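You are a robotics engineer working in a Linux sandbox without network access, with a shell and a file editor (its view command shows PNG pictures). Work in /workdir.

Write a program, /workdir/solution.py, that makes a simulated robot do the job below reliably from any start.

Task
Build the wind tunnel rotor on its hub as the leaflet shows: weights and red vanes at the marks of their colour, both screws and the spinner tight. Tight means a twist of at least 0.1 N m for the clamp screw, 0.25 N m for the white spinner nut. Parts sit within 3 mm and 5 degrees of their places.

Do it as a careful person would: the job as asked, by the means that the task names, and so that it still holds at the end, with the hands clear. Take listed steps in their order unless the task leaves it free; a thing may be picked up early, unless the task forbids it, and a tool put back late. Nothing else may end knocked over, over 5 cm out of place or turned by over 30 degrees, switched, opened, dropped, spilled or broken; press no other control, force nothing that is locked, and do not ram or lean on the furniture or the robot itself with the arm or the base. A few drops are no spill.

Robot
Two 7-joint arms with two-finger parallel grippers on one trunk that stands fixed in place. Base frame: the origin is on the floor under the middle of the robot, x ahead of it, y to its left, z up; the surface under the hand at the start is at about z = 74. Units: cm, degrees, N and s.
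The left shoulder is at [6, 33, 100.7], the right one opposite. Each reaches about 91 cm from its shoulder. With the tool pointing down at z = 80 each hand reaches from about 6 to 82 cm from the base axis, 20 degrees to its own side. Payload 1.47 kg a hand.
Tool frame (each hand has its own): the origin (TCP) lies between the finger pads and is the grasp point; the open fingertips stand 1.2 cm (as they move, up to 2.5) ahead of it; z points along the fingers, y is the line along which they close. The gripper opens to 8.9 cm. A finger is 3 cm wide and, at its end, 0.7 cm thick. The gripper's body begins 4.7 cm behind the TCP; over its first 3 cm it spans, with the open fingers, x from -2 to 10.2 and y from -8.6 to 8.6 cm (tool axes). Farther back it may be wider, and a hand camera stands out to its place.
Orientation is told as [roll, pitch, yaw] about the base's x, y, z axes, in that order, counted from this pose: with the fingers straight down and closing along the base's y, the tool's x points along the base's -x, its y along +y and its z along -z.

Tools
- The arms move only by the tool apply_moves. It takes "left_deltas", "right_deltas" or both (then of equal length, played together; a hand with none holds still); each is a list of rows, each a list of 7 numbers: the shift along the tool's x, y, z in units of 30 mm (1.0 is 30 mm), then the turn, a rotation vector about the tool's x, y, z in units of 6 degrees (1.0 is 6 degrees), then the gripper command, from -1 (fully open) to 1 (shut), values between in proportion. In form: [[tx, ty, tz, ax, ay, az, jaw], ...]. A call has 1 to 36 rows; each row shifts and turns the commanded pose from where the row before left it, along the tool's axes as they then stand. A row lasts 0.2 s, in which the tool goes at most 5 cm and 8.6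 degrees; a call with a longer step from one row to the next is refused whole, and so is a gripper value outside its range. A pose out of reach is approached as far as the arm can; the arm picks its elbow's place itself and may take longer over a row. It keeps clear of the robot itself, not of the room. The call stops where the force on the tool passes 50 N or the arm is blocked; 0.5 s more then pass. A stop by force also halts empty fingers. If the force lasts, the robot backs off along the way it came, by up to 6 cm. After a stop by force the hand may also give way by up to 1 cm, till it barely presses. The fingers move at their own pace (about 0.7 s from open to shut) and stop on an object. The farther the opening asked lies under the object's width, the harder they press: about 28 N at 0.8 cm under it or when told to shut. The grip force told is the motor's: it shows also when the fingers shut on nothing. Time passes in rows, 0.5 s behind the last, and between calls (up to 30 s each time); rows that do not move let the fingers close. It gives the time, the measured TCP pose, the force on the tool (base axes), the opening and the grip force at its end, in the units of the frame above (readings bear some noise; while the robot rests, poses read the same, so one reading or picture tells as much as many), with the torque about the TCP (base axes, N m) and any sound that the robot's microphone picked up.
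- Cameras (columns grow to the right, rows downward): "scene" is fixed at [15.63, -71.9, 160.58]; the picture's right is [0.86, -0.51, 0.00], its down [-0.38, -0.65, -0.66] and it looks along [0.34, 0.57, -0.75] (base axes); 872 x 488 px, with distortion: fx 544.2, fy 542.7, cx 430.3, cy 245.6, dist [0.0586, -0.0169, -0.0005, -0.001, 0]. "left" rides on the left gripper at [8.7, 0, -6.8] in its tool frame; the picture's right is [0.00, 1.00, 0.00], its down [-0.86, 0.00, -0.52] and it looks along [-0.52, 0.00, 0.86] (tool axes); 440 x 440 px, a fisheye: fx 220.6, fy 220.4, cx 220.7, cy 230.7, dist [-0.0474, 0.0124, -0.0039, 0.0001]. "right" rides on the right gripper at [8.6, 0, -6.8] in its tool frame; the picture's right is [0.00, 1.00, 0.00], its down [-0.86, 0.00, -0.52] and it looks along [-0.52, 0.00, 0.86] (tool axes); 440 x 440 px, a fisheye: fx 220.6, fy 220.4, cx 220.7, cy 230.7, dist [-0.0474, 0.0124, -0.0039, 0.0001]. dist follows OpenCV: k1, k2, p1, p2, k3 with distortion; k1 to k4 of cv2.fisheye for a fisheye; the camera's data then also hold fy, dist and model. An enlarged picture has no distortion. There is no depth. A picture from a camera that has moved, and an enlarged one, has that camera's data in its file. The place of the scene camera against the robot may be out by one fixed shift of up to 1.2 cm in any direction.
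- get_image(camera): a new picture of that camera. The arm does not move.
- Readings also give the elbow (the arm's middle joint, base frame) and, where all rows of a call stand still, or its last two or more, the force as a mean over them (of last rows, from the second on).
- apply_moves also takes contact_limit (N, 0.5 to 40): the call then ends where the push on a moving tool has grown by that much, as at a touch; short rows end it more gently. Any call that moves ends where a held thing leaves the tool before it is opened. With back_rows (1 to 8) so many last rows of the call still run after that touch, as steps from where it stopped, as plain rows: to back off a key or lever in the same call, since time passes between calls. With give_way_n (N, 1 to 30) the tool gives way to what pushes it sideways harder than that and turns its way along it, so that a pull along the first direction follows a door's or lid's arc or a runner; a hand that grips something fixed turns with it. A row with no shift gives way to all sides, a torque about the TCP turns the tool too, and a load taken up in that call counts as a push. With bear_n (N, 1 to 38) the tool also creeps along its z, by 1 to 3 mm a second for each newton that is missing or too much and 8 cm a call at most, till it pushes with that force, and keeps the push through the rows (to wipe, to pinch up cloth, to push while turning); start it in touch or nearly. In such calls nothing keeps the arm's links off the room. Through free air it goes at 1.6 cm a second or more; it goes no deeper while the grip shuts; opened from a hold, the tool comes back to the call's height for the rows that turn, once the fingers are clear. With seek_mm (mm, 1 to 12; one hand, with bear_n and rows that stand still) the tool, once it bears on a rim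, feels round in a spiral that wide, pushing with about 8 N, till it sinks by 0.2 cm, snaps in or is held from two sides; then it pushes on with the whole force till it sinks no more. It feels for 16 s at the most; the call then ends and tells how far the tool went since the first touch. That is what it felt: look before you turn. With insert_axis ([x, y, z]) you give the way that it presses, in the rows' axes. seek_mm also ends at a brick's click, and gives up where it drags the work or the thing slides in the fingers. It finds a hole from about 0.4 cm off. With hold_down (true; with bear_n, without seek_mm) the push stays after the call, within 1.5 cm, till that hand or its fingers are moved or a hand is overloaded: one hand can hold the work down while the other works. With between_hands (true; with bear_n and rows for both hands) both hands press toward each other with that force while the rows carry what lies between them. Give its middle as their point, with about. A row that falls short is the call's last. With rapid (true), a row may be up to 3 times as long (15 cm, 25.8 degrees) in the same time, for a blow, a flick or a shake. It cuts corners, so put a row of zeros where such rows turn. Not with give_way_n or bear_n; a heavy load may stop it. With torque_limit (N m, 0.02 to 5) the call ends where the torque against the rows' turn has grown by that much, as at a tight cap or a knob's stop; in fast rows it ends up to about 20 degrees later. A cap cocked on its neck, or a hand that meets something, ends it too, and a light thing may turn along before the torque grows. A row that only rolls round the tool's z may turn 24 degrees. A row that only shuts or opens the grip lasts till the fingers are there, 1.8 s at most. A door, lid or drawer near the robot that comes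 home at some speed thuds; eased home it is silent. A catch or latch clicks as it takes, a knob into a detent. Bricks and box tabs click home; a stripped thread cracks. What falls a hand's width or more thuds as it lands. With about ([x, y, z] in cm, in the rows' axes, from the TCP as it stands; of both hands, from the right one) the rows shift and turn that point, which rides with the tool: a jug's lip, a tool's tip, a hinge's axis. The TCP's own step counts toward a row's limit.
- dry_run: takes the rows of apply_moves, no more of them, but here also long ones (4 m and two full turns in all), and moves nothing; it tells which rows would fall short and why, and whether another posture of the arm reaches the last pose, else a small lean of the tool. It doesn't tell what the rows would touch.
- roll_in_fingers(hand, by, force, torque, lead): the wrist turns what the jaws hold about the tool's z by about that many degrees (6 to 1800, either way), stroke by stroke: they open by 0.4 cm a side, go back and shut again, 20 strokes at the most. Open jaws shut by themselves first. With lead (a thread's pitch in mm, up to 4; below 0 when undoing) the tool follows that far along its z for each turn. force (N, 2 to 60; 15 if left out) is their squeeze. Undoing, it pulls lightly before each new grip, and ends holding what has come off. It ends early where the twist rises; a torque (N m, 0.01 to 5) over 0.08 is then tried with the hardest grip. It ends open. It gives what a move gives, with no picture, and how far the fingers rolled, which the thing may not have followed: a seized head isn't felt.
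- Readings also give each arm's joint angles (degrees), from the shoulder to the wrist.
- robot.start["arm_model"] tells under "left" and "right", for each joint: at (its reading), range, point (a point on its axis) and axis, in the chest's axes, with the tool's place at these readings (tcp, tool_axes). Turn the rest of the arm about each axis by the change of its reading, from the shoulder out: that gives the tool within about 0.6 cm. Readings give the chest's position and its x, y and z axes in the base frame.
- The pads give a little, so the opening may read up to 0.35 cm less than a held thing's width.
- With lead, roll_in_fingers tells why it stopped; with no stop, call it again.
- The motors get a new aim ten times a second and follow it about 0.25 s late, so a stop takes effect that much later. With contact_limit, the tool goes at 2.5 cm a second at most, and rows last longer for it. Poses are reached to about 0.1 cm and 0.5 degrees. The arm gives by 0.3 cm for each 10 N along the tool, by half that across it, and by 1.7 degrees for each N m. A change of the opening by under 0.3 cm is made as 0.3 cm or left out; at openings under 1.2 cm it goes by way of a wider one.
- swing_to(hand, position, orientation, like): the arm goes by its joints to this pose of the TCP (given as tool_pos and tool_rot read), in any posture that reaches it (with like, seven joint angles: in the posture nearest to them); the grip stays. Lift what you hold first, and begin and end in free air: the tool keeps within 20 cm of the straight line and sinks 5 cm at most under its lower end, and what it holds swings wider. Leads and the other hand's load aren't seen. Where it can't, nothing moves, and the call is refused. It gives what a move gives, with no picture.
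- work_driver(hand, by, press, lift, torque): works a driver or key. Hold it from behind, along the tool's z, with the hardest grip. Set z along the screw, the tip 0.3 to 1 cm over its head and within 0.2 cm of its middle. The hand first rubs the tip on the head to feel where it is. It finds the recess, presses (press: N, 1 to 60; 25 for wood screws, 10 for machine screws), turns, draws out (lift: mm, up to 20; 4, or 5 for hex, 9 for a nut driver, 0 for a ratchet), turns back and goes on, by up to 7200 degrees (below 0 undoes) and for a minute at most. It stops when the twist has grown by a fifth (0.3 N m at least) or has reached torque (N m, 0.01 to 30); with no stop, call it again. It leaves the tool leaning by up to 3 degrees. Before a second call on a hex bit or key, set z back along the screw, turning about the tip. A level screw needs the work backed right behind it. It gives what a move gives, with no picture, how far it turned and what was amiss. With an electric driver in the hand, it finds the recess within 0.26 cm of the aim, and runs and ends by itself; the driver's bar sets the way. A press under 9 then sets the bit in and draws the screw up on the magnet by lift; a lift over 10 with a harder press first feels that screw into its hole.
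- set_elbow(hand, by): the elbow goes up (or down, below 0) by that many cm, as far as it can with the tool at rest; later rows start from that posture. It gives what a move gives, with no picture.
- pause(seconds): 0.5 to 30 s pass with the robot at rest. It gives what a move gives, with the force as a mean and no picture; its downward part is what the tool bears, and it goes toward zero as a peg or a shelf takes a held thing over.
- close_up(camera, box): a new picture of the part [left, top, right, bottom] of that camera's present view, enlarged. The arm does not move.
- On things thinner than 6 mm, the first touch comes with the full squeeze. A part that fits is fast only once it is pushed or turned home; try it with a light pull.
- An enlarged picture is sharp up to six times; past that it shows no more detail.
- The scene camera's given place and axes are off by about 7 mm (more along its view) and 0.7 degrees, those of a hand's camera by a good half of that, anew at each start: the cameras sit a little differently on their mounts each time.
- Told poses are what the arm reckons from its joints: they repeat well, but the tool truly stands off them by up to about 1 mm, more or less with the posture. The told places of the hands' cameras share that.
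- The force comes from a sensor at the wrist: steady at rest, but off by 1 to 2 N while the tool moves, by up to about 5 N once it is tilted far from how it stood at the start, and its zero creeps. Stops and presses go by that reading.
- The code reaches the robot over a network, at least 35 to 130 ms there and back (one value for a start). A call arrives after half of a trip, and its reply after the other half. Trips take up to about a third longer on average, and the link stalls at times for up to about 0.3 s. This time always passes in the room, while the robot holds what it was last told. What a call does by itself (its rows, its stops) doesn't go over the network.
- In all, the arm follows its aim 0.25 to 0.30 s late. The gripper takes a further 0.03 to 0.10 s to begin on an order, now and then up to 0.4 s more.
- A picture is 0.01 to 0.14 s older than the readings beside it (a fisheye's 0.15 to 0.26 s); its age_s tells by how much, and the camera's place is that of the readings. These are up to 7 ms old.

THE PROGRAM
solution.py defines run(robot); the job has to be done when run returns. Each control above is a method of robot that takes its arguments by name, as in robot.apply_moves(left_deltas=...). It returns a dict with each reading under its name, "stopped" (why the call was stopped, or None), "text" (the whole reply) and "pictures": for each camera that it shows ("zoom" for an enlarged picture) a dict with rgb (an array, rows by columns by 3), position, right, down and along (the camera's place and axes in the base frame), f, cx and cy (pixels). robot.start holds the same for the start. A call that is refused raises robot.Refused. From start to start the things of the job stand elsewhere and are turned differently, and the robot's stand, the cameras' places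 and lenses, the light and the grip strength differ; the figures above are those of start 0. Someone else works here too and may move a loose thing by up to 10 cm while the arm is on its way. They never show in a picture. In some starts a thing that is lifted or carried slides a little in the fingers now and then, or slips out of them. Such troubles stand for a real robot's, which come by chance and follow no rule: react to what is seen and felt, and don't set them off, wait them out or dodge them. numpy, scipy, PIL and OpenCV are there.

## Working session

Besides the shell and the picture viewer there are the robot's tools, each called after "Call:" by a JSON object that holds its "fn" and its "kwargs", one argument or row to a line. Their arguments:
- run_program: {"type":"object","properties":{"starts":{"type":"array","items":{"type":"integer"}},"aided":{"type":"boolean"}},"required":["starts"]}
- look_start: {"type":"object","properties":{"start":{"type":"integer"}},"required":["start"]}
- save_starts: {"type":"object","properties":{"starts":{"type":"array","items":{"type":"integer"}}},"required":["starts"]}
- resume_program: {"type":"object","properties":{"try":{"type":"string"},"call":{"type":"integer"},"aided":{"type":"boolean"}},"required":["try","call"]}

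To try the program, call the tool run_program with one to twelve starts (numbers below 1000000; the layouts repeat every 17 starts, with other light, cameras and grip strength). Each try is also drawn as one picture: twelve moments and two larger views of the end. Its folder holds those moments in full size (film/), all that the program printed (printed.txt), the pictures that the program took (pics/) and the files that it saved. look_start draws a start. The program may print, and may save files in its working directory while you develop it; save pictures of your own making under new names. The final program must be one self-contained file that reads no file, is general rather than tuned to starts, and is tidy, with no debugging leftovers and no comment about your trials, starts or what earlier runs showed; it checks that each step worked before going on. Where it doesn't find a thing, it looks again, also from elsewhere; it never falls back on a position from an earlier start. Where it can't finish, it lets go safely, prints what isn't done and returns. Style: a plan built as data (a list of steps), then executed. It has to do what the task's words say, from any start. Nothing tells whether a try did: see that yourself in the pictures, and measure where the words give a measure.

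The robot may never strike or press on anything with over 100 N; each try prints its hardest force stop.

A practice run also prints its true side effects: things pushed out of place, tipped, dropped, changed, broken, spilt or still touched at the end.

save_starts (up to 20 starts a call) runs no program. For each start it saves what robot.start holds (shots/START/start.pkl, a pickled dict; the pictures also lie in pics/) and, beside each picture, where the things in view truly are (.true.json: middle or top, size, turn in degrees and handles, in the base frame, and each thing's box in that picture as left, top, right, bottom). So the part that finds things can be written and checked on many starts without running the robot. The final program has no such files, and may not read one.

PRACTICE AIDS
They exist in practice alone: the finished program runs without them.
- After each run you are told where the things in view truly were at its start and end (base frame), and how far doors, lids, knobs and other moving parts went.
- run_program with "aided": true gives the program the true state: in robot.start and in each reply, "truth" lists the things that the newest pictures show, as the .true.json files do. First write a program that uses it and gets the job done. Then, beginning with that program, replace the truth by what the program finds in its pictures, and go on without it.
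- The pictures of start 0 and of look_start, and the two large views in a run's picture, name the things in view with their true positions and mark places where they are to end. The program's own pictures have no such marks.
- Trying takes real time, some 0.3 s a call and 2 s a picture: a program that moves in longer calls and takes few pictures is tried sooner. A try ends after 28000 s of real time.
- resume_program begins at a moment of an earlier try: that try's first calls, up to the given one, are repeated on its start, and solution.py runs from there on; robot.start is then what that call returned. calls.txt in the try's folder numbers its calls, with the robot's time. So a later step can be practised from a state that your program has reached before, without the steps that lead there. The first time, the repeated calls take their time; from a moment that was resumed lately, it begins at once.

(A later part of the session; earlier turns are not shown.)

```bash
cd /workdir; cat src/70_job.py; cat exp/common.py exp/full.py
```

```text
# ----------------------------------------------------------------- the job

SCREW_SET, BIT_HOME = 1.22, 1.83        # above the hub: a loose screw's foot, the bit's tip in a tight one
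SPINNER_SET, SPINNER_HOME = 7.5, 6.6    # the spinner's foot on the end of its thread, and when it is tight
SCREW_TWIST, SPINNER_TWIST = 0.3, 0.4   # N m
# How the fingertips are put on top of a part to feel its height and to press it home.
TOUCHES = {kind: from_above(top, opening, 0, (0,) if kind.round else SQUARE, (0, -20, 20)) for kind, top, opening in (
    (BLUE_WEIGHT, 2.8, 0), (BRASS_WEIGHT, 2.8, 0), (DOWEL, 4.4, 0), (RED_VANE, 1.38, 0), (BLACK_VANE, 1.38, 0),
    (CLAMP, 2.1, 2.4), (YELLOW, 1.8, 3.0), (GREEN, 1.3, 3.0), (NUT, 5.6, 0))}


def is_home(height):
    """Whether a part is in its seat, by how far above its due height its top is felt."""
    return -0.5 < height < 0.25


def is_in(thing, seat):
    """Whether a part is so far in its seat that it needs pressing at the most."""
    return gap(thing.where, seat)[0] < (1.3 if thing.kind is DOWEL else 0.25) and tilt_of(thing.where) < 5


class Job(Handler):
    """The steps of the build."""

    def part_at(self, kind, seat):
        return next((t for t in self.things if t.fitted and t.kind is kind and gap(t.where, seat)[0] < 1.5), None)

    def as_reckoned(self, arm, where):
        """A pose at the hub, as this arm has to be told it."""
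        return arm.hub @ inv(self.hub) @ where

    def next_part(self, kind, seat):
        """The loose thing of this kind that is nearest to the seat. Looks for one if none is known."""
        for searching in (False, True):
            if searching:
                self.take_stock()
            for thing in sorted(self.loose(kind), key=lambda t: (t.shut_in, norm(t.middle - seat[:3, 3]))):
                thing = thing if thing.sure else self.make_sure(thing, seat)
                if thing:
                    return thing
        raise Lost(f"no {kind.name} is to be seen")

    def clear_the_way(self, vane, seat):
        """Moves aside the parts that this vane's blade would shut in."""
        blade = Thing(vane.kind, seat)
        for thing in self.neighbours(blade, 15):
            if thing is not vane and not self.is_handy(thing, blade) \
                    and (thing in self.neighbours(blade, 8) or self.is_handy(thing)):
                self.put_aside(thing)

    def bring(self, kind, seat):
        """Gets a thing of this kind into a hand that can fit it. Returns the stance to fit it in."""
        for _ in range(4):
            thing = self.next_part(kind, seat)
            if kind in (RED_VANE, BLACK_VANE):
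                self.clear_the_way(thing, seat)
            route = self.route(thing, seat)
            if route:
                return self.carry(thing, route)
            if kind is DRIVER or not (self.put_aside(thing, seat) or any(map(self.put_aside, self.neighbours(thing, 8)))):
                thing.shut_in, thing.sure = True, False
        raise Trouble(f"there is no way to bring the {kind.name} to its place")

    def height_of(self, arm, thing, seat, press):
        """Feels how far a part stands above its seat, after pressing it down if that is asked."""
        stance = next(filter(None, (self.stance(a, thing, seat, grip) for grip in sorted(
            TOUCHES[thing.kind], key=lambda g: g.cost) for a in (arm, self.other(arm)))), None)
        if not stance:
            raise Trouble(f"the top of the {thing.kind.name} is out of reach")
        arm, goal = stance.arm, self.as_reckoned(stance.arm, stance.where) @ stance.grip.tool
        arm.opening = stance.grip.width
        self.travel(arm, moved(goal, 2.5 * EZ), 0.15)
        height = arm.sink(goal[2, 3])
        trace("height", thing.kind.name, height)
        for _ in range(2 if press else 0):
            if height > 0.12:
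                arm.push(goal[2, 3] - 0.05, 42)
                height = arm.sink(goal[2, 3])
                trace("pressed", height)
        self.let_go(arm)
        return height

    def fit_part(self, kind, seat):
        thing, arm = self.next_part(kind, seat), self.arms[1]
        if not is_in(thing, seat):
            _, arm, _, where = self.bring(kind, seat)
            thing = arm.load
            self.insert(arm, self.as_reckoned(arm, where))
            self.let_go(arm)
        thing.where = seat.copy()
        if kind is CLAMP_SCREW:
            if not thing.sure and self.sight(arm, thing) is None:
                raise Lost("the screw did not stay in its hole")
        else:
            height = self.height_of(arm, thing, seat, True)
            if not is_home(height):
                thing.where, thing.sure = moved(seat, height * EZ), height > 0
                raise Trouble(f"the top of the {kind.name} is {height:.1f} cm off its height")
        thing.fitted = True

    def aim_driver(self, arm, screw, head):
        """Sets the bit over a screw's head. A touch on the disc beside it tells how far the bit stands out."""
        outward = unit((head - arm.hub)[:3, 3] * (1, 1, 0))
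        beside = moved(head, 1.6 * outward + (POST_HEIGHT + DISC_THICKNESS + arm.hub[2, 3] - head[2, 3]) * EZ)
        self.travel(arm, moved(beside, 3.5 * EZ) @ arm.grip.tool)
        self.check_load(arm)
        arm.move(moved(beside, 2 * EZ) @ arm.grip.tool)
        longer = arm.feel(moved(beside, -1.5 * EZ) @ arm.grip.tool, 3, 0.3) - 1.5
        trace("bit", longer)
        if longer < -1.3:
            raise Trouble("the bit does not reach the disc")
        arm.grip = replace(arm.grip, tool=shift(z=longer) @ arm.grip.tool)
        arm.move(moved(head, 1.6 * outward + 0.7 * EZ) @ arm.grip.tool, 1.0)
        view = arm.close_up([head[:3, 3], arm.load.where[:3, 3]], 2.0)
        tip, _ = fit([view], [([BIT_TIP], "any")], view.tool @ inv(arm.grip.tool), (0.2, 0.2, 0, 0, 0, 0), 0.25, 0.4)
        where, share = fit([view], [(SCREW[1:], "any")], moved(head, -(SHANK + HEAD) * EZ), (0.1, 0.1, 0, 0, 0, 0), 0.2)
        trace("aim", (tip - view.tool @ inv(arm.grip.tool))[:2, 3], (where - head)[:2, 3], share)
        note([view], DRIVER, tip)
        note([view], CLAMP_SCREW, where)
        if share < 0.25:
            screw.fitted = screw.sure = False
            raise Lost("the screw is not in its hole")
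        arm.grip = replace(arm.grip, tool=inv(tip) @ view.tool)
        arm.move(pose(put(where, (0, 0, SHANK + HEAD + 0.7)), head[:3, :3]) @ arm.grip.tool, 1.0, 0.06)

    def tighten_screw(self, kind, seat):
        screw, head = self.part_at(kind, seat), seat @ shift(z=SHANK + HEAD)
        stance = next((self.stance(arm, arm.load, head, arm.grip) for arm in self.arms if arm.load), None)
        if not stance:
            self.free_hands()
            stance = self.bring(DRIVER, head)
        arm = stance.arm
        self.aim_driver(arm, screw, self.as_reckoned(arm, stance.where))
        for _ in range(3):
            report = arm.call("work_driver", by=3600, press=10, lift=4, torque=SCREW_TWIST)
            height = arm.load.where[2, 3] - arm.hub[2, 3] - BIT_HOME
            trace("driven", height)
            screw.tight = "twist" in report and abs(height) < 0.3
            if screw.tight or arm.reading["stopped"]:
                break
        self.lift(arm)
        if not screw.tight:
            raise Trouble(f"the screw is not tight; the bit ended {height:.1f} cm above its depth")

    def start_spinner(self, kind, seat):
        _, arm, _, where = self.bring(kind, seat)
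        self.insert(arm, self.as_reckoned(arm, where))
        spinner = arm.load
        spinner.where, spinner.fitted = seat.copy(), True
        self.roll(arm, 540)
        self.let_go(arm)

    def roll(self, arm, by):
        """Turns the spinner down its thread. Tells whether it has come tight."""
        arm.load = None
        report = arm.call("roll_in_fingers", by=by, lead=1.5, torque=SPINNER_TWIST)
        arm.opening = arm.width
        return "torque asked for" in report

    def tighten_spinner(self, kind, seat):
        spinner = self.part_at(kind, seat)
        stances = self.stances(spinner, spinner.where, GRIPS[kind][0])
        if not stances:
            raise Trouble("the spinner is out of reach")
        _, arm, grip, where = stances[0]
        goal = self.as_reckoned(arm, moved(where, -0.3 * EZ)) @ grip.tool
        arm.opening = grip.width + grip.play
        self.travel(arm, goal @ shift(z=-HOVER), 0.1)
        tight = arm.feel(goal, step=0.5) < 0.35 and any(self.roll(arm, 1800) for _ in range(6))
        self.let_go(arm)
        height = self.height_of(arm, spinner, moved(seat, (SPINNER_HOME - SPINNER_SET) * EZ), False)
        spinner.tight = tight and is_home(height)
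        if not spinner.tight:
            raise Trouble(f"the spinner is not tight; its top is {height:.1f} cm off its height")

    def is_fitted(self, kind, seat):
        return bool(self.part_at(kind, seat))

    def is_tight(self, kind, seat):
        return self.is_fitted(kind, seat) and self.part_at(kind, seat).tight

    def put_back(self, kind, seat):
        self.free_hands()

    def is_back(self, kind, seat):
        return not any(arm.load for arm in self.arms)


Step = namedtuple("Step", "name action check kind seat")


def make_plan(hub, blue_holes):
    """The steps in the leaflet's order, with their seats in the base frame."""
    def fitting(kind, seats):
        return [Step(f"fit {kind.name} {i + 1}", Job.fit_part, Job.is_fitted, kind, hub @ seat)
                for i, seat in enumerate(seats)]
    holes = [pose(ring - 1.6 * EZ) for ring in HUB_RINGS]
    screws = [pose(post + SCREW_SET * EZ) for post in POSTS]
    return [
        *fitting(BLUE_WEIGHT, [holes[k] for k in range(4) if k in blue_holes]),
        *fitting(BRASS_WEIGHT, [holes[k] for k in range(4) if k not in blue_holes]),
        *fitting(DOWEL, [pose(hole - 1.6 * EZ) for hole in PIN_HOLES]),
        *fitting(RED_VANE, SOCKETS[::4]),
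        *fitting(BLACK_VANE, SOCKETS[1:4] + SOCKETS[5:]),
        *fitting(CLAMP, [turn(z=67.5) @ shift(z=POST_HEIGHT)]),
        *fitting(CLAMP_SCREW, screws),
        *(Step(f"tighten screw {i + 1}", Job.tighten_screw, Job.is_tight, CLAMP_SCREW, hub @ seat)
          for i, seat in enumerate(screws)),
        Step("put the driver back", Job.put_back, Job.is_back, DRIVER, None),
        *fitting(YELLOW, [shift(z=3.5)]),
        *fitting(GREEN, [shift(z=5.3)]),
        Step("start the spinner on its thread", Job.start_spinner, Job.is_fitted, NUT, hub @ shift(z=SPINNER_SET)),
        Step("tighten the spinner", Job.tighten_spinner, Job.is_tight, NUT, hub @ shift(z=SPINNER_SET)),
    ]


def attempt(robot, name, action, *arguments):
    """Runs an action and tells whether it went through."""
    try:
        action(*arguments)
    except (Trouble, robot.Refused) as trouble:
        print(f"{name}: {trouble}")
        trace("TROUBLE", name, trouble)
        return False
    return True


def execute(robot, job, plan):
    """Works at the first step that is not done till all are done, or till one has failed too often."""
    tries = Counter()
    while True:
        step = next((s for s in plan if not s.check(job, s.kind, s.seat)), None)
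        if not step or tries[step.name] >= 6:
            return
        tries[step.name] += 1
        trace("STEP", step.name)
        if attempt(robot, step.name, step.action, job, step.kind, step.seat):
            job.failures.clear()
        elif not any(attempt(robot, "free the hands", job.free_hands) for _ in range(4)):
            return


def run(robot):
    job = Job(robot)
    job.unfold()
    if not any(attempt(robot, "look over the bench", job.take_stock) for _ in range(3)):
        print("Not done: the whole build, as the hub was not found.")
        return
    plan = make_plan(job.hub, job.blue_holes)
    execute(robot, job, plan)
    for arm in job.arms:
        attempt(robot, "let go", job.give_up_load, arm)
        attempt(robot, "clear the hands", job.park, arm)
    left = [step.name for step in plan if not step.check(job, step.kind, step.seat)]
    print("Not done: " + ", ".join(left) if left else "The rotor is built.")


# ==== development harness ====
import pickle, time, copyreg, os, sys, traceback
np.set_printoptions(precision=2,suppress=True,linewidth=170)
SHOTS=[]; LOG=[]; T0=time.time(); RB=[None]
KINDS={k.name:k for k in list(globals().values()) if isinstance(k,Kind)}
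class Rec:
    def __init__(s,r): s.r=r; s.n=0; s.start=r.start; s.Refused=r.Refused; s.t=0; RB[0]=s; s.last=r.start
    def __getattr__(s,name):
        def f(**k):
            try: out=getattr(s.r,name)(**k)
            except s.Refused as e:
                LOG.append(f'   refused {name} {e}'); raise
            if s.n>globals().get('MAXN',1600) or time.time()-T0>globals().get('MAXR',5000): raise KeyError('stop')
            s.n+=1; s.t=out.get('time_s',s.t); s.last=out
            o={a:b for a,b in k.items() if 'deltas' not in a}
            if name!='close_up':
                h=k.get('hand') or ('left' if 'left_deltas' in k else 'right')
                LOG.append(f"   #{s.n} {name[:5]} {h[0]} {len(k.get(h+'_deltas',[]))} {o if name!='swing_to' else ''} p{out[h+'_tool_pos']} r{out[h+'_tool_rot']} F{out[h+'_force']} T{out[h+'_wrist_torque']} w{out[h+'_gripper_width']} g{out[h+'_gripper_force']} q{np.round(out[h+'_joint angles']).astype(int).tolist()} {out['stopped'] or ''} "+' | '.join(l for l in out['text'].split('\n') if not l.startswith(('left_','right_','time_s','chest'))))
            return out
        return f
W=[]
def trace(*a):
    if a[0]=='STEP':
        checkpoint(W[0]); dump()
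        if a[1]==globals().get('STOP'): raise KeyError('stop')
    if a[0]=='TROUBLE' and sum('TROUBLE' in l for l in LOG)>=globals().get('MAXT',99): LOG.append('[ '+str(a)); raise KeyError('stop')
    LOG.append(f'[{RB[0].n} {RB[0].t:.0f}s r{time.time()-T0:.0f} p{len(SHOTS)}] '+' '.join(('%.2f'%x if isinstance(x,float) else str(x)) for x in a))
_close_up=Arm.close_up
def _cu(arm,points,border=0.0):
    v=_close_up(arm,points,border)
    tag='/'.join(f.name for f in traceback.extract_stack()[-4:-1])
    SHOTS.append(dict(tag=tag,png=cv2.imencode('.jpg',v.rgb,[cv2.IMWRITE_JPEG_QUALITY,97,cv2.IMWRITE_JPEG_SAMPLING_FACTOR,cv2.IMWRITE_JPEG_SAMPLING_FACTOR_444])[1],told=v.told,f=v.f,centre=v.centre,model=None,dist=None,tool=arm.pose,hand=arm.name,mount=arm.mount,width=arm.width,q=arm.read('joint angles'),fix=arm.fix,balance=arm.balance,call=RB[0].n,truth=RB[0].last.get('truth'),fits=[]))
    v.shot=SHOTS[-1]
    return v
Arm.close_up=_cu
def note(views,kind,where):
    for v in views: v.shot['fits'].append((kind.name,where))
def state(w):
    return dict(things=[(t.kind.name,t.where,t.fitted,t.quality,t.sure,t.tight) for t in w.things],arms=[dict(aim=a.aim,opening=a.opening,mount=a.mount,fix=a.fix,balance=a.balance,hub=a.hub,grip=a.grip and (a.grip.tool,a.grip.width,a.grip.play,a.grip.cost),load=w.things.index(a.load) if a.load else None) for a in w.arms],
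        rounds=w.rounds,hub=w.hub,blue=getattr(w,'blue_holes',None),survey=w.survey and (w.survey.low,cv2.imencode('.png',w.survey.bare)[1],cv2.imencode('.png',w.survey.bench)[1]))
def restore(w,s):
    w.things=[]
    for k,p,f,q,u,t in s['things']: w.things.append(Thing(KINDS[k],p,q,u)); w.things[-1].fitted=f; w.things[-1].tight=t
    for a,d in zip(w.arms,s['arms']):
        a.__dict__.update(d); a.grip=a.grip and Grip(*a.grip); a.load=None if d['load'] is None else w.things[d['load']]
    w.rounds=s['rounds']; w.hub=s['hub']; w.blue_holes=s['blue']
    if s['survey']:
        w.survey=Survey.__new__(Survey); w.survey.low=s['survey'][0]; w.survey.bare,w.survey.bench=(cv2.imdecode(x,0) for x in s['survey'][1:])
STATES={}
def checkpoint(w):
    STATES[RB[0].n]=dict(pickle.loads(pickle.dumps(state(w))),t=RB[0].t)
def dump():
    pickle.dump(dict(STATES,start=RB[0].start),open('states.pkl','wb')); open('log.txt','w').write('\n'.join(LOG)+'\n')
def begin(robot,cls,resume=None):
    """a fresh workplace, or the one of a checkpoint if this is a resumed try"""
    r=Rec(robot)
    if robot.start.get('time_s',0)==0: return cls(r)
    S=pickle.load(open(f'/workdir/runs/{resume}/states.pkl','rb')); now=robot.start; r.start=S.pop('start')
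    n=min(S,key=lambda k:abs(S[k]['t']-now['time_s'])); w=cls(r); restore(w,S[n]); r.n=n
    for a in w.arms: a.reading=now
    return w
RESUME=None; STOP=None; MAXT=10
def run(robot):
    w=begin(robot,Job,RESUME); W.append(w)
    try:
        if w.hub is None: w.unfold(); w.take_stock()
        plan=make_plan(w.hub,w.blue_holes); execute(robot,w,plan)
        for arm in w.arms: w.park(arm)
        print('left',[s.name for s in plan if not s.check(w,s.kind,s.seat)][:2])
    except Exception as e:
        print('stop' if isinstance(e,KeyError) and e.args==('stop',) else traceback.format_exc()[-900:])
    finally:
        dump(); pickle.dump(SHOTS,open('shots.pkl','wb')); print('real',int(time.time()-T0),'cpu',int(time.process_time()))
```

```bash
cd /workdir; cat lg.sh; cat ed.py; cat pk.py; cat dev.py | head -80; grep -n "STEP\|TROUBLE" runs/025_start29/log.txt | tail -22 | cut -c1-200
```

```text
#!/bin/bash
# lg.sh RUN from to [all]
python3 - "$@" <<'PY'
import sys,re
run,a,b=sys.argv[1],int(sys.argv[2]),int(sys.argv[3]); al=len(sys.argv)>4
for l in open(f'/workdir/runs/{run}/log.txt'):
    m=re.match(r'\[(\d+) \d+s r\d+ (p\d+)\]|   #(\d+)',l)
    n=int(m.group(1) or m.group(3)) if m else n
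    if not a<=n<=b: continue
    if l[0]=='[':
        s=(f'{n} {m.group(2)}'+l[m.end():] if m else l).replace('np.float64','')
        if not al and re.search(r' (reach -?0\.[01]|width)',s): continue
        print(re.sub(' +',' ',s.strip())[:200])
    elif al: l=re.sub(r'stopped in row (\d+) \(\w+ hand\): the force on the tool changed.*?as the tool got.*?(\||$)',r'touch@\1 ',l); print(re.sub(' +',' ',re.sub(r'(left|right) joints allow.*?\]|q\[.*?\]|T\[.*?\]|apply |[{}\',]','',l.rstrip()) if sys.argv[4]=='a' else l.rstrip())[:260])
PY
def sub(f,a,b,n=1):
    import glob
    f=glob.glob('/workdir/src/%s_*'%f)[0] if isinstance(f,int) else f
    s=open(f).read(); assert a in s,(f,a); open(f,'w').write(s.replace(a,b) if n==0 else s.replace(a,b,n))
def cut(f,a,b,new):
    """replaces from a up to (not including) b"""
    import glob
    f=glob.glob('/workdir/src/%s_*'%f)[0] if isinstance(f,int) else f
    s=open(f).read(); i=s.index(a); j=s.index(b,i+1) if b else len(s); open(f,'w').write(s[:i]+new+s[j:])
# pk.py run:idx,idx run:idx ... [cols] [scale]
exec(open('/workdir/dev.py').read())
def shot(run,idx):
    S=pickle.load(open(f'/workdir/runs/{run}/shots.pkl','rb')); pickle.dump([S[i] for i in idx],open('/tmp/_s.pkl','wb')); return load('/tmp/_s.pkl')
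def ids(s): return [i for p in s.split(',') for i in range(int(p.split('-')[0]),int(p.split('-')[-1])+1)]
if __name__=='__main__':
    ims=[];L=[]; o=[float(a) for a in sys.argv[1:] if ':' not in a]
    for a in sys.argv[1:]:
        if ':' in a:
            r,s=a.split(':')
            for i,v in zip(ids(s),shot(r,ids(s))): ims.append(draw(v,[(KINDS[k],p) for k,p in v.extra['fits']],1)); L.append(f'{r[9:]}:{i} '+v.tag[-22:])
    sheet(ims,int(o[0]) if o else 4,'v/a.png',o[1] if len(o)>1 else .7,L)
import glob,pickle,sys
for _f in sorted(glob.glob('/workdir/src/*.py')): exec(compile(open(_f).read(),_f,'exec'))
np.set_printoptions(precision=3,suppress=True,linewidth=150)
def load(path):
    out=[]
    for s in pickle.load(open(path,'rb')):
        t=s['told']
        v=View(dict(rgb=cv2.imdecode(s['png'],1),right=t[:3,0],down=t[:3,1],along=t[:3,2],position=t[:3,3],f=s['f'][0],fy=s['f'][1],cx=s['centre'][0],cy=s['centre'][1],model=s['model'],dist=s['dist']))
        v.tag=s['tag']; v.tool=s['tool']; v.hand=s['hand']; v.mount=s['mount']; v.width=s['width']; v.q=s['q']; v.extra=s
        if s.get('fix') is not None: v.correct(s['fix'])
        if 'balance' in s: v.balance=s['balance']; v.fingers=placed(v.tool,finger_pieces(v.width)+[PALM])
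        out.append(v)
    return out
def sheet(ims,nc,out,sc=1,labels=None):
    ims=[cv2.resize(np.ascontiguousarray(i),None,fx=sc,fy=sc,interpolation=cv2.INTER_AREA if sc<1 else cv2.INTER_CUBIC) for i in ims]
    ims=[cv2.cvtColor(i,cv2.COLOR_GRAY2RGB) if i.ndim==2 else i for i in ims]
    for k,i in enumerate(ims): cv2.putText(i,str(k if labels is None else labels[k]),(3,13),0,0.45,(255,0,255),1)
    H=max(i.shape[0] for i in ims); W=max(i.shape[1] for i in ims)
    ims=[cv2.copyMakeBorder(i,0,H-i.shape[0],0,W-i.shape[1],0) for i in ims]
    while len(ims)%nc: ims.append(np.zeros_like(ims[0]))
    cv2.imwrite(out,np.vstack([np.hstack(ims[i:i+nc]) for i in range(0,len(ims),nc)])[:,:,::-1])
class Fake:
    def __init__(s,n): s.start=pickle.load(open(f'/workdir/shots/{n}/start.pkl','rb'))
def survey_of(n,tag='survey'):
    al=load(f'/workdir/data/s{n}.pkl')
    for h in ('left','right'):
        b=white_balance([v for v in al if v.hand==h and v.tag.startswith('survey')])
        for v in al:
            if v.hand==h: v.balance=b; v.fingers=placed(v.tool,finger_pieces(v.width)+[PALM])
    return [v for v in al if v.tag.startswith(tag)]
import json,time
def truth_of(n):
    T={}
    for f in glob.glob(f'/workdir/shots/{n%17}/pics/*.true.json'):
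        for t in json.load(open(f))['things']: T[tuple(t['centre'])]=t
    return list(T.values())
KINDS={k.name:k for k in globals().values() if isinstance(k,Kind)}
def draw(v,things,sc=2,col=(0,255,0),feat=True):
    im=cv2.resize(v.rgb,None,fx=sc,fy=sc,interpolation=cv2.INTER_CUBIC)
    for k,w in things:
        for shape,_ in (k.features if feat else [(k.shape,0)]):
            p,_=outline(v,shape,w,3.0)
            for q in v.project(put(w,p)):
                if v.shows(q): cv2.circle(im,tuple(np.int32(((q+.5)*sc-.5)*4)),2,col,-1,cv2.LINE_AA,2)
    return im
def world_of(n): return [Thing(KINDS[a],b) for a,b in pickle.load(open(f'/workdir/data/w{n}.pkl','rb'))]

def trace(*a): print(*a)
def note(*a): pass
def states(run): return pickle.load(open(f'/workdir/runs/{run}/states.pkl','rb'))
def workplace(run,n=None,cls=None):
    S=states(run); r=Fake(0); r.start=S.pop('start'); s=S[n or max(S)]; w=(cls or globals().get('Job',Workplace))(r)
    src=open('/workdir/exp/common.py').read(); exec(src[src.index('def restore'):src.index('STATES={}')],globals()); restore(w,s); return w
def show(run,idx,nc=4,out='v/a.png',sc=1):
    vs=load(f'/workdir/runs/{run}/shots.pkl'); idx=[i for i in idx if i<len(vs)]
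    sheet([draw(vs[i],[(KINDS[k],p) for k,p in vs[i].extra['fits']],1) for i in idx],nc,out,sc,['%d %s'%(i,vs[i].tag[-30:]) for i in idx])
319:[313 567s r649 p63] STEP fit red vane 1
343:[331 608s r685 p66] STEP fit red vane 2
368:[350 648s r721 p69] STEP fit black vane 1
442:[417 799s r886 p84] STEP fit black vane 2
468:[437 851s r936 p87] STEP fit black vane 3
509:[468 951s r1036 p92] STEP fit black vane 4
536:[488 995s r1081 p95] STEP fit black vane 5
562:[507 1032s r1118 p98] STEP fit black vane 6
617:[555 1165s r1270 p108] STEP fit clamp disc 1
650:[584 1242s r1351 p114] STEP fit screw 1
672:[601 1275s r1389 p118] STEP fit screw 2
692:[616 1307s r1426 p122] TROUBLE fit screw 2 the screw did not stay in its hole
693:[616 1307s r1426 p122] STEP fit screw 2
816:[776 1579s r1691 p172] TROUBLE fit screw 2 the fingers closed to 0.0 cm, which is not the screw's width
818:[777 1581s r1692 p172] STEP fit screw 2
918:[915 1808s r1907 p215] TROUBLE fit screw 2 no screw is to be seen
919:[915 1808s r1907 p215] STEP fit screw 2
1016:[1042 2035s r2102 p254] TROUBLE fit screw 2 the fingers closed to 0.0 cm, which is not the screw's width
1018:[1043 2036s r2103 p254] STEP fit screw 2
1033:[1058 2075s r2137 p258] TROUBLE fit screw 2 the screw is not where it was
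1034:[1058 2075s r2137 p258] STEP fit screw 2
1075:[1107 2202s r2256 p273] TROUBLE fit screw 2 the screw is not where it was
```

```bash
cd /workdir; grep -h "insert screw" runs/02[345]_start*/log.txt | cut -c1-150 | awk '{ $1=$2=$3=$4=""; print }' | sort -k3,3n | head -80
```

```text
    insert screw -0.18 [-0.4 0.5 0.2] [0.01 0.22]
    insert screw -0.11 [-0.2 0.6 1.6] [0.01 0.06]
    insert screw -0.08 [-0.2 0.3 0.8] [0.03 0.06]
    insert screw -0.05 [-0.2 0.7 -3.7] [-0.07 0.09]
    insert screw -0.05 [0.2 0. 0.7] [-0.04 0.05]
    insert screw -0.03 [1.2 0.3 0.5] [0.05 0.02]
    insert screw -0.02 [ 0.4 -0.4 0.5] [0.02 0.03]
    insert screw -0.01 [-0.2 0.1 1.4] [0.02 0.09]
    insert screw -0.00 [ 0.1 -0.6 -0.2] [-0.04 -0.09]
    insert screw 0.00 [ 0.6 -0.5 0. ] [ 0.02 -0.07]
    insert screw 0.00 [-0.3 0.1 -0.2] [-0. -0.01]
    insert screw 0.01 [ 1.6 -0.3 -1.1] [-0.05 -0.03]
    insert screw 0.01 [-0.3 0.7 0.4] [0.01 0.1 ]
    insert screw 0.02 [-0.2 -0.2 0.8] [0.05 0.02]
    insert screw 0.02 [-0.3 1.2 -0.5] [-0.05 -0.08]
    insert screw 0.03 [ 0. 0.1 -0.1] [-0.03 0.02]
    insert screw 0.03 [ 0.3 -0.5 0.1] [0. 0.01]
    insert screw 0.03 [ 0.8 0.1 -1.5] [-0.05 0.04]
    insert screw 0.04 [0.2 1.2 0.6] [-0.04 0.21]
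    insert screw 0.05 [ 0.4 -0.1 0.3] [0.06 0.02]
    insert screw 0.05 [ 0.8 -0.1 0.9] [ 0.09 -0. ]
    insert screw 0.05 [ 1.1 -0.4 0.2] [ 0.06 -0.09]
    insert screw 0.05 [0. 0.5 1.6] [-0.01 0.13]
    insert screw 0.05 [0.1 0.6 1.6] [0.04 0.03]
    insert screw 0.06 [ 0.8 -0.5 0.7] [ 0.08 -0.07]
    insert screw 0.06 [ 0.9 -0.9 -0.3] [ 0.03 -0.03]
    insert screw 0.07 [ 0.1 0. -0.3] [-0.03 0.07]
    insert screw 0.08 [ 0.3 -1.1 -0.2] [-0.05 -0. ]
    insert screw 0.08 [ 0.6 0.3 -0.2] [ 0.04 -0.02]
    insert screw 0.08 [-0.2 0.4 0.6] [ 0.04 -0.02]
    insert screw 0.09 [-0.2 -1.2 0.8] [-0.05 0.01]
    insert screw 0.10 [0.7 0.3 0.2] [ 0.07 -0.05]
    insert screw 0.11 [ 0.8 -0.8 0. ] [-0.02 0.02]
    insert screw 0.11 [-0.3 0.9 1.2] [-0.01 -0.07]
    insert screw 0.12 [-0.3 -0.1 -0.2] [0.01 0.02]
    insert screw 0.13 [-0.1 -0.3 0.5] [-0.04 0.01]
    insert screw 0.14 [-0.1 0.2 0.9] [ 0.04 -0.03]
    insert screw 0.21 [-0.1 0.2 0.4] [-0.04 0.07]
    insert screw 0.38 [-2.7 1.9 -0.3] [0.15 0.1 ]
    insert screw 0.39 [-1.1 0.7 -0.2] [-0.03 0.04]
```

```bash
cd /workdir; ./lg.sh 025_start29 584 620 a; ./lg.sh 025_start29 621 1110 | head -90
```

```text
 #584 r 6 p[52.07 -27.8 94.16] r[0.0 0.1 168.3] F[0.1 -0.1 -0.6] w2.4 g0.2 
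584 p114 STEP fit screw 1
584 p114 route screw [50.5 -3.14 75.9 ] [('right', 1.08, 2.5)]
 #585 r 25 p[50.95 -3.29 86.03] r[0.0 0.2 -22.0] F[0.0 -0.1 -0.3] w2.11 g0.1 
586 p115 sight screw [0.02 0.09] 0.17 0.94
 #587 r 16 contact_limit: 4.0 p[50.87 -3.17 78.53] r[0.1 0.2 -21.5] F[-0.2 0.2 -0.3] w2.11 g0.1 
587 p115 reach -0.02 [-0.01 0.01 0.02]
588 p116 sight screw [-0. 0.01] 0.02 1.00
 #589 r 3 p[50.87 -3.17 78.54] r[0.2 0.2 -21.5] F[0.1 0.1 -0.3] w1.09 g28.2 
589 p116 width 1.09 1.08
 #590 r 5 contact_limit: 25 p[50.82 -3.14 80.05] r[0.2 0.2 -21.5] F[-0.3 -0.2 -0.7] w1.09 g27.6 
 #591 r 36 p[53.0 -23.56 87.97] r[0.3 0.2 74.2] F[0.2 -0.3 -0.6] w1.09 g27.8 
 #592 r 4 p[52.97 -23.86 87.58] r[-0.1 -0.1 70.5] F[-0.1 -0.2 -0.4] w1.09 g27.9 
593 p117 load [0.01 0.04 0.04] 0.00 0.96
 #594 r 2 p[52.95 -23.88 86.09] r[-0.1 -0.1 70.5] F[0.0 -0.4 -0.5] w1.09 g27.9 
 #595 r 2 p[53.1 -23.94 86.11] r[0.0 -0.1 70.5] F[-0.1 -0.4 -0.5] w1.09 g27.7 
 #596 r 2 p[52.95 -23.87 86.1] r[-0.1 -0.1 70.6] F[-0.1 -0.1 -0.4] w1.09 g27.0 
 #597 r 2 p[53.02 -23.85 86.1] r[0.2 0.1 70.2] F[-0.1 -0.3 -0.2] w1.09 g28.2 
 #598 r 7 contact_limit: 4.0 p[52.97 -23.84 85.42] r[0.1 0.1 70.2] F[-0.1 0.2 0.4] w1.09 g28.3 touch@5 touch@5
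598 p117 insert screw 0.21 [-0.1 0.2 0.4] [-0.04 0.07]
 #599 r 3 p[53.0 -23.87 85.34] r[0.1 0.1 70.2] F[-0.1 -0.5 -0.3] w1.63 g0.0 
 #600 r 5 p[53.06 -23.86 92.87] r[0.1 0.1 70.2] F[-0.1 0.1 -0.4] w1.63 g0.0 
601 p118 sight screw [-0.12 -0.03] 0.11 0.97
601 p118 STEP fit screw 2
601 p118 route screw [51.02 1.04 75.9 ] [('right', 1.08, 2.6)]
 #602 r 34 p[50.73 1.17 86.03] r[0.2 0.3 -21.9] F[-0.2 -0.3 -0.5] w2.05 g0.1 
603 p119 sight screw [-0.04 0.07] 0.11 0.97
 #604 r 16 contact_limit: 4.0 p[50.62 1.16 78.57] r[-0.2 -0.1 -22.0] F[-0.3 -0.2 -0.1] w2.05 g0.1 
604 p119 reach 0.02 [-0. -0.09 -0.02]
605 p120 sight screw [0.04 0.02] 0.16 0.98
 #606 r 3 p[50.62 1.17 78.6] r[-0.1 -0.1 -22.0] F[0.0 -0.1 0.0] w1.09 g28.2 
606 p120 width 1.09 1.08
 #607 r 5 contact_limit: 25 p[50.62 1.16 80.09] r[-0.1 -0.1 -22.0] F[0.0 -0.1 -0.5] w1.09 g27.7 
 #608 r 36 p[51.18 -30.44 94.04] r[0.1 1.1 80.4] F[-0.1 0.0 -0.5] w1.09 g27.8 
 #609 r 7 p[51.19 -31.68 87.75] r[0.0 0.1 70.7] F[0.1 -0.2 -0.5] w1.09 g28.2 
610 p121 load [-0.01 0.09 0.04] 0.00 0.95
 #611 r 2 p[51.29 -31.64 86.23] r[0.0 0.1 70.2] F[-0.1 0.0 -0.4] w1.09 g27.9 
 #612 r 2 p[51.27 -31.64 86.13] r[0.0 0.1 70.2] F[0.0 0.0 -0.3] w1.09 g27.3 
 #613 r 7 contact_limit: 4.0 p[51.24 -31.57 85.21] r[0.1 0.1 70.3] F[-0.2 0.7 -3.7] w1.09 g28.4 touch@5 touch@5
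613 p121 insert screw -0.05 [-0.2 0.7 -3.7] [-0.07 0.09]
 #614 r 3 p[51.3 -31.67 85.68] r[0.1 -0.3 70.0] F[-0.5 -0.8 -0.6] w2.18 g0.0 stopped in row 1 (right hand): the force on the tool passed its limit at 62 N (the readings are from after the stop); the commanded pose is now the measured one | stops so far: 1 the 
 #615 r 5 p[51.33 -31.57 93.14] r[0.0 -0.3 70.1] F[0.1 -0.1 -0.7] w1.63 g0.2 | heard: thud thud | stops so far: 1 the hardest at 62 N
616 p122 sight screw [-0.18 -0.71] 0.01 0.66
616 p122 TROUBLE fit screw 2 the screw did not stay in its hole
616 p122 STEP fit screw 2
 #617 r 4 p[51.37 -31.35 90.06] r[0.0 0.2 92.1] F[0.3 -0.1 -0.6] w8.9 g0.1 | stops so far: 1 the hardest at 62 N
 #618 r 1 p[51.38 -31.35 90.09] r[0.0 0.2 92.0] F[0.1 -0.1 -0.7] w8.9 g0.0 | stops so far: 1 the hardest at 62 N
 #620 r 4 p[51.12 -23.78 90.57] r[0.0 15.0 91.9] F[-0.1 -0.5 -0.5] w8.9 g0.1 | stops so far: 1 the hardest at 62 N
625 p125 examined screw [ 51.34 -31.34 82.62] [-0.02 -0.05 0. ] 0.00 0.22
735 p159 stock stand:0.58 drive:1.00 leafl:0.49 rack:0.69 tray:0.69 yello:0.70 green:0.93 spinn:0.77 screw:0.29
746 p162 examined screw [50.92 0.99 75.9 ] [2.9 1.9 0.06] 75.00 0.19
764 p168 examined screw [52.6 11.39 74.46] [-0.62 -2.14 1.27] 49.65 0.46
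764 p168 route screw [51.98 9.25 75.73] [('right', 1.08, (12.9))]
769 p169 sight screw [-0.08 -0.18] 0.19 0.53
771 p170 sight screw [-0.02 -0.55] 0.73 0.53
773 p171 sight screw [ 0.02 -0.03] 0.40 0.58
775 p172 sight screw [-0.05 -0.52] 1.26 0.50
777 p172 STEP fit screw 2
787 p175 examined screw [51.91 9.05 75.73] [ 1.48 2.28 -1.32] 78.25 0.31
805 p181 examined screw [50.88 1.01 75.9 ] [ 2.33 -2.04 0.06] 75.00 0.19
814 p184 examined screw [52.02 9.69 75.49] [-0.31 -0.6 -0.01] 74.43 0.35
915 p215 stock stand:0.58 drive:1.00 leafl:0.56 rack:0.67 tray:0.67 yello:0.84 green:0.97 spinn:0.61 screw:0.51
915 p215 TROUBLE fit screw 2 no screw is to be seen
915 p215 STEP fit screw 2
1016 p246 stock stand:0.58 drive:1.00 leafl:0.40 rack:0.68 tray:0.68 yello:0.83 green:0.98 spinn:0.85 screw:0.29
1026 p249 examined screw [50.92 1.05 75.9 ] [ 0.72 4.12 -0.35] 66.85 0.52
1035 p252 examined screw [51.64 5.17 75.54] [-0.05 -0.04 0.09] 57.24 0.45
1035 p252 route screw [51.59 5.13 75.63] [('right', 1.3, (11.4))]
1039 p253 sight screw [-0.07 0.15] 0.82 0.70
1041 p254 sight screw [-0.23 0.19] 1.23 0.61
1043 p254 STEP fit screw 2
1054 p257 examined screw [51.51 5.29 75.63] [-0.44 -4.16 0.27] 0.00 0.40
1054 p257 route screw [51.07 1.13 75.9 ] [('right', 1.08, 2.7)]
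1058 p258 sight screw [-0.71 0.04] 0.15 0.32
1058 p258 TROUBLE fit screw 2 the screw is not where it was
1058 p258 STEP fit screw 2
1068 p261 examined screw [51.07 1.13 75.9 ] [ 0.26 3.69 -0.46] 76.27 0.33
1086 p267 examined screw [51.02 1.14 75.9 ] [ 2.28 -2.31 0.06] 75.00 0.26
1094 p269 examined screw [ 48.5 -21.37 81.35] [-0.99 0.24 -0.26] 75.00 0.81
1104 p272 examined screw [ 47.51 -21.13 81.09] [-2.88 -2.27 1.72] 75.00 0.57
1104 p272 route screw [ 44.63 -23.4 82.81] [('left', 0.58, 2.7), ('right', 1.08, (4.4))]
1107 p273 sight screw [-0.09 -0.33] 1.35 0.34
1107 p273 TROUBLE fit screw 2 the screw is not where it was
```

```bash
cd /workdir; grep -n "TROUBLE" runs/025_start31/log.txt | cut -c1-200; ./lg.sh 025_start31 560 1110 | head -100
```

```text
557:[565 1130s r1156 p130] TROUBLE fit black vane 2 the black vane is not to be made out in the left hand
582:[585 1184s r1212 p134] TROUBLE fit black vane 2 the black vane is not to be made out in the right hand
744:[720 1483s r1506 p161] TROUBLE fit black vane 6 the fingers closed to 0.0 cm, which is not the black vane's width
762:[735 1521s r1544 p166] TROUBLE fit black vane 6 the fingers closed to 0.0 cm, which is not the black vane's width
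780:[750 1554s r1583 p171] TROUBLE fit black vane 6 the fingers closed to 0.0 cm, which is not the black vane's width
800:[767 1593s r1623 p176] TROUBLE fit black vane 6 the fingers closed to 0.0 cm, which is not the black vane's width
819:[783 1636s r1665 p181] TROUBLE fit black vane 6 the fingers closed to 0.0 cm, which is not the black vane's width
890:[846 1764s r1802 p189] TROUBLE fit black vane 6 the top of the black vane is 1.7 cm off its height
565 p130 handover [-0.06 0.46 0.22] [ 0.61 -1.13 1.42] 0.26
565 p130 TROUBLE fit black vane 2 the black vane is not to be made out in the left hand
571 p130 STEP fit black vane 2
571 p130 route black vane [ 37.17 -45.68 76.55] [('right', 1.8, (5.2))]
575 p131 sight black vane [-0.03 -0.08] 0.12 0.83
577 p132 sight black vane [-0.06 -0.09] 0.24 0.94
581 p133 load [0.08 0.02 0.09] 0.00 0.20
585 p134 load2 [-0.04 -0. 0.97] 0.10 0.24 1
585 p134 TROUBLE fit black vane 2 the black vane is not to be made out in the right hand
590 p134 STEP fit black vane 2
599 p137 examined black vane [72.01 -2.94 75.61] [-1.49 -0.37 -0.42] 75.52 0.90
599 p137 route black vane [70.52 -3.31 75.19] [('right', 1.8, 1.2), ('left', 1.8, (2.1))]
601 p138 sight black vane [-0.02 -0.01] 0.32 0.71
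603 p139 sight black vane [0.02 0. ] 0.17 0.70
609 p141 handover [0.11 0.06 0.13] [ 1.3 -0.03 0.17] 0.70
616 p142 load [-0.08 0.01 0.01] 0.00 0.88
620 p142 insert black vane 1.58 [-1. 0.7 -0.3] [-0.01 0.01]
622 p142 insert black vane 0.07 [-0.6 0.4 -0.3] [-0.04 -0.02]
627 p142 height black vane -0.08
628 p142 STEP fit black vane 3
628 p142 route black vane [ 33.15 -44.43 76.55] [('right', 1.8, (4.3))]
632 p143 sight black vane [-0.04 -0.08] 0.14 0.77
634 p144 sight black vane [-0.01 -0. ] 0.09 0.76
639 p145 load [ 0.03 0. -0.1 ] 0.00 0.94
641 p145 insert black vane 0.06 [-0.2 0. 0.5] [0.04 0.01]
646 p145 height black vane -0.07
647 p145 STEP fit black vane 4
647 p145 route black vane [ 41.17 -46.9 76.55] [('right', 1.8, (3.8))]
649 p146 sight black vane [-0.05 0. ] 0.02 0.76
651 p147 sight black vane [ 0. -0.04] 0.00 0.73
655 p148 load [-0. 0.01 -0.02] 0.00 0.88
660 p148 insert black vane -0.02 [ 0. -0.4 0.6] [-0.01 0.02]
664 p148 height black vane -0.10
665 p148 STEP fit black vane 5
674 p151 examined black vane [ 71.1 -50.75 75.19] [-0.02 0. 0. ] 75.52 0.86
674 p151 route black vane [ 71.08 -50.75 75.19] [('right', 1.8, (1.0)), ('left', 1.8, 4.6)]
676 p152 sight black vane [-0. 0.02] 0.24 0.59
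678 p153 sight black vane [-0. 0.02] 0.29 0.67
685 p155 handover [-0.03 0.07 0.08] [1.11 0.51 0.33] 0.78
693 p156 load [-0.01 0.05 0.01] 0.00 0.85
696 p156 insert black vane 1.65 [-0.6 0.6 -0.1] [ 0.01 -0.03]
698 p156 insert black vane 0.10 [-0.6 0.9 0.1] [-0.13 0.06]
704 p156 height black vane -0.09
705 p156 STEP fit black vane 6
715 p159 examined black vane [50.09 28.95 75.52] [ 0.21 -1.37 0.13] 90.25 0.47
715 p159 route black vane [50.3 27.58 75.66] [('left', 1.8, (0.7)), ('right', 1.8, 2.0)]
717 p160 sight black vane [ 0.02 -0.05] 0.10 0.70
719 p161 sight black vane [ 0.06 -0.13] 0.52 0.63
721 p161 STEP fit black vane 6
730 p164 examined black vane [50.32 27.52 75.66] [-0.04 0.06 0.01] 90.31 0.50
730 p164 route black vane [50.28 27.57 75.66] [('left', 1.8, 0.7), ('right', 1.8, (2.4))]
732 p165 sight black vane [-0.04 -0.03] 0.01 0.41
734 p166 sight black vane [-0.02 0.1 ] 0.08 0.54
736 p166 STEP fit black vane 6
745 p169 examined black vane [50.24 27.54 75.66] [0.06 0.03 0.01] 90.32 0.48
745 p169 route black vane [50.29 27.58 75.67] [('left', 1.8, 1.3), ('right', 1.8, 3.5)]
747 p170 sight black vane [-0.09 -0.06] 0.16 0.43
749 p171 sight black vane [-0.03 0.09] 0.11 0.40
751 p171 STEP fit black vane 6
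760 p174 examined black vane [50.21 27.53 75.67] [ 0.06 0.06 -0.02] 90.24 0.49
760 p174 route black vane [50.27 27.58 75.65] [('right', 1.8, 0.9), ('left', 1.8, 4.6)]
764 p175 sight black vane [-0.04 -0.07] 0.20 0.68
766 p176 sight black vane [ 0.14 -0.02] 0.02 0.59
768 p176 STEP fit black vane 6
778 p179 examined black vane [50.23 27.53 75.65] [0.04 0.04 0. ] 90.30 0.49
778 p179 route black vane [50.27 27.56 75.65] [('left', 1.8, 1.8), ('right', 1.8, (3.9))]
780 p180 sight black vane [-0.05 0.02] 0.14 0.42
782 p181 sight black vane [-0.08 0.07] 0.05 0.36
784 p181 STEP fit black vane 6
793 p184 examined black vane [50.23 27.59 75.65] [ 0.04 -0.01 -0. ] 90.13 0.49
793 p184 route black vane [50.27 27.58 75.65] [('left', 0.5, 1.8), ('right', 1.8, 4.5)]
795 p185 sight black vane [-0.14 -0.07] 0.63 0.39
797 p186 sight black vane [-0.25 -0.08] 0.09 0.44
803 p188 handover [ 0.1 -0.07 0.07] [-1.11 0.58 -0.18] 0.61
810 p189 load [ 0.01 -0.02 -0.13] 0.00 0.68
813 p189 insert black vane 0.02 [-1.3 -0.2 0.1] [0.13 0.01]
817 p189 height black vane 1.72
831 p189 pressed 1.73
845 p189 pressed 1.72
846 p189 TROUBLE fit black vane 6 the top of the black vane is 1.7 cm off its height
```

```bash
cd /workdir; ./lg.sh 025_start31 535 571 a | cut -c1-170; python3 pk.py 025_start31:128,129,132,133,156-158,160,186-188 4 0.8
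```

```text
 #535 r 25 p[45.28 -0.21 84.04] r[0.2 0.0 112.8] F[-0.3 -0.1 0.1] w1.56 g0.0 
536 p123 sight screw [0.1 0.03] 4.96 0.81
 #537 r 18 contact_limit: 4.0 p[45.42 -0.19 76.56] r[-0.1 0.1 108.1] F[-0.3 -0.2 0.1] w1.56 g0.1 touch@18 touch@18
537 p123 reach 0.03 [-0. 0.02 -0.03]
538 p124 sight screw [-0.08 -0. ] 3.73 1.00
 #539 r 3 p[45.41 -0.19 76.56] r[-0.1 0.1 108.1] F[-0.2 -0.4 0.1] w0.48 g26.1 
539 p124 width 0.48 0.58
 #540 r 5 contact_limit: 25 p[45.41 -0.16 78.07] r[-0.1 0.1 108.1] F[-0.3 -0.2 0.1] w0.48 g25.9 
 #541 r 36 p[40.32 -2.09 83.01] r[-0.2 0.1 -51.5] F[-0.2 -0.2 0.0] w0.48 g26.0 
 #542 r 5 p[40.1 -2.15 80.51] r[-0.2 0.1 -44.9] F[-0.4 -0.3 0.2] w0.48 g26.2 
 #543 r 16 contact_limit: 4.0 p[40.11 -2.1 76.51] r[-0.2 0.1 -44.9] F[-0.4 -0.4 0.2] w0.48 g26.2 touch@13 touch@13
 #544 r 3 p[40.1 -2.1 76.52] r[-0.2 0.1 -44.9] F[-0.6 -0.4 0.5] w1.08 g0.0 
 #545 r 5 p[40.07 -2.18 84.06] r[0.0 0.1 -45.0] F[-0.2 -0.1 -0.1] w1.08 g0.1 
545 p124 route black vane [ 64.47 -29.74 75.19] [('right', 3.2, 1.5), ('left', 0.5, 0), ('right', 1.8, 1.9)]
 #546 r 27 p[67.34 -34.51 84.41] r[-14.4 3.1 -87.3] F[-0.9 -0.4 -0.1] w4.4 g0.0 
547 p125 sight black vane [-0.01 0.05] 0.09 0.83
 #548 r 17 contact_limit: 4.0 p[65.34 -34.12 77.18] r[-14.5 3.1 -86.8] F[-0.9 -0.2 0.2] w4.4 g0.0 
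548 p125 reach -0.01 [ 0.06 -0.07 0.01]
549 p126 sight black vane [ 0.08 -0.02] 0.04 0.77
 #550 r 3 p[65.34 -34.12 77.2] r[-14.5 3.1 -86.8] F[-1.0 -0.2 0.2] w3.2 g28.1 
550 p126 width 3.20 3.20
 #551 r 5 contact_limit: 25 p[65.38 -34.2 78.69] r[-14.5 3.1 -86.8] F[-1.0 -0.4 -0.5] w3.2 g27.6 
 #552 r 34 p[43.01 -2.74 88.49] r[-76.5 20.0 155.2] F[-2.5 -0.9 2.0] w3.2 g27.5 
 #553 l 19 p[52.07 6.5 92.82] r[76.7 19.8 155.0] F[-1.8 -0.2 2.0] w1.52 g0.0 
555 p128 handover [ 0.01 -0.38 0.12] [-1.97 1.74 -4.21] 0.48
 #556 l 18 contact_limit: 4.0 p[49.46 -1.06 91.33] r[76.9 19.4 150.3] F[-1.9 0.3 1.9] w1.52 g0.4 
556 p128 reach 0.02 [-0.01 -0.01 -0.02]
 #557 l 3 p[49.58 -1.0 91.17] r[76.2 19.1 150.5] F[0.5 0.0 2.1] w0.64 g28.0 
557 p128 width 0.64 0.50
 #558 r 3 p[42.99 -2.75 88.67] r[-76.6 21.0 154.9] F[-2.6 -0.9 2.2] w3.8 g0.1 
 #559 r 6 p[39.47 -9.18 90.09] r[-76.6 20.2 155.2] F[-2.4 -0.8 2.1] w3.8 g0.0 
 #560 r 18 p[32.96 -44.96 113.98] r[0.0 -0.2 160.1] F[-0.3 0.0 0.3] w3.8 g0.0 
 #561 swing r 0 p[32.98 -45.01 113.98] r[-0.2 0.1 160.2] F[-0.3 0.0 0.3] w3.8 g0.1 
 #562 l 10 p[43.97 0.04 84.74] r[31.6 -0.1 179.9] F[-0.2 0.1 -0.1] w0.56 g26.7 
 #563 r 21 p[38.58 -6.39 90.62] r[-31.5 0.0 179.8] F[-1.7 -0.1 1.3] w2.68 g0.1 
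565 p130 handover [-0.06 0.46 0.22] [ 0.61 -1.13 1.42] 0.26
565 p130 TROUBLE fit black vane 2 the black vane is not to be made out in the left hand
 #566 l 5 contact_limit: 25 p[44.0 0.01 86.24] r[31.7 -0.1 179.9] F[-0.2 0.5 -0.2] w0.56 g26.5 
 #567 r 19 p[33.02 -45.02 114.1] r[0.2 0.1 159.9] F[-0.3 -0.1 0.0] w2.68 g0.1 
 #568 l 22 p[51.23 29.91 82.44] r[31.6 0.1 179.8] F[-0.8 0.2 -0.4] w0.56 g26.1 
 #569 l 16 contact_limit: 4.0 p[51.28 29.87 78.31] r[31.6 0.1 179.7] F[-0.4 0.5 0.6] w0.56 g26.6 touch@13 touch@13
 #570 l 3 p[51.29 29.95 78.33] r[31.7 0.1 -179.8] F[-0.1 0.6 0.2] w1.2 g0.2 
 #571 l 6 p[51.26 33.9 84.78] r[31.6 0.1 -179.7] F[-0.6 0.1 0.4] w1.2 g0.0 
571 p130 STEP fit black vane 2
571 p130 route black vane [ 37.17 -45.68 76.55] [('right', 1.8, (5.2))]
```

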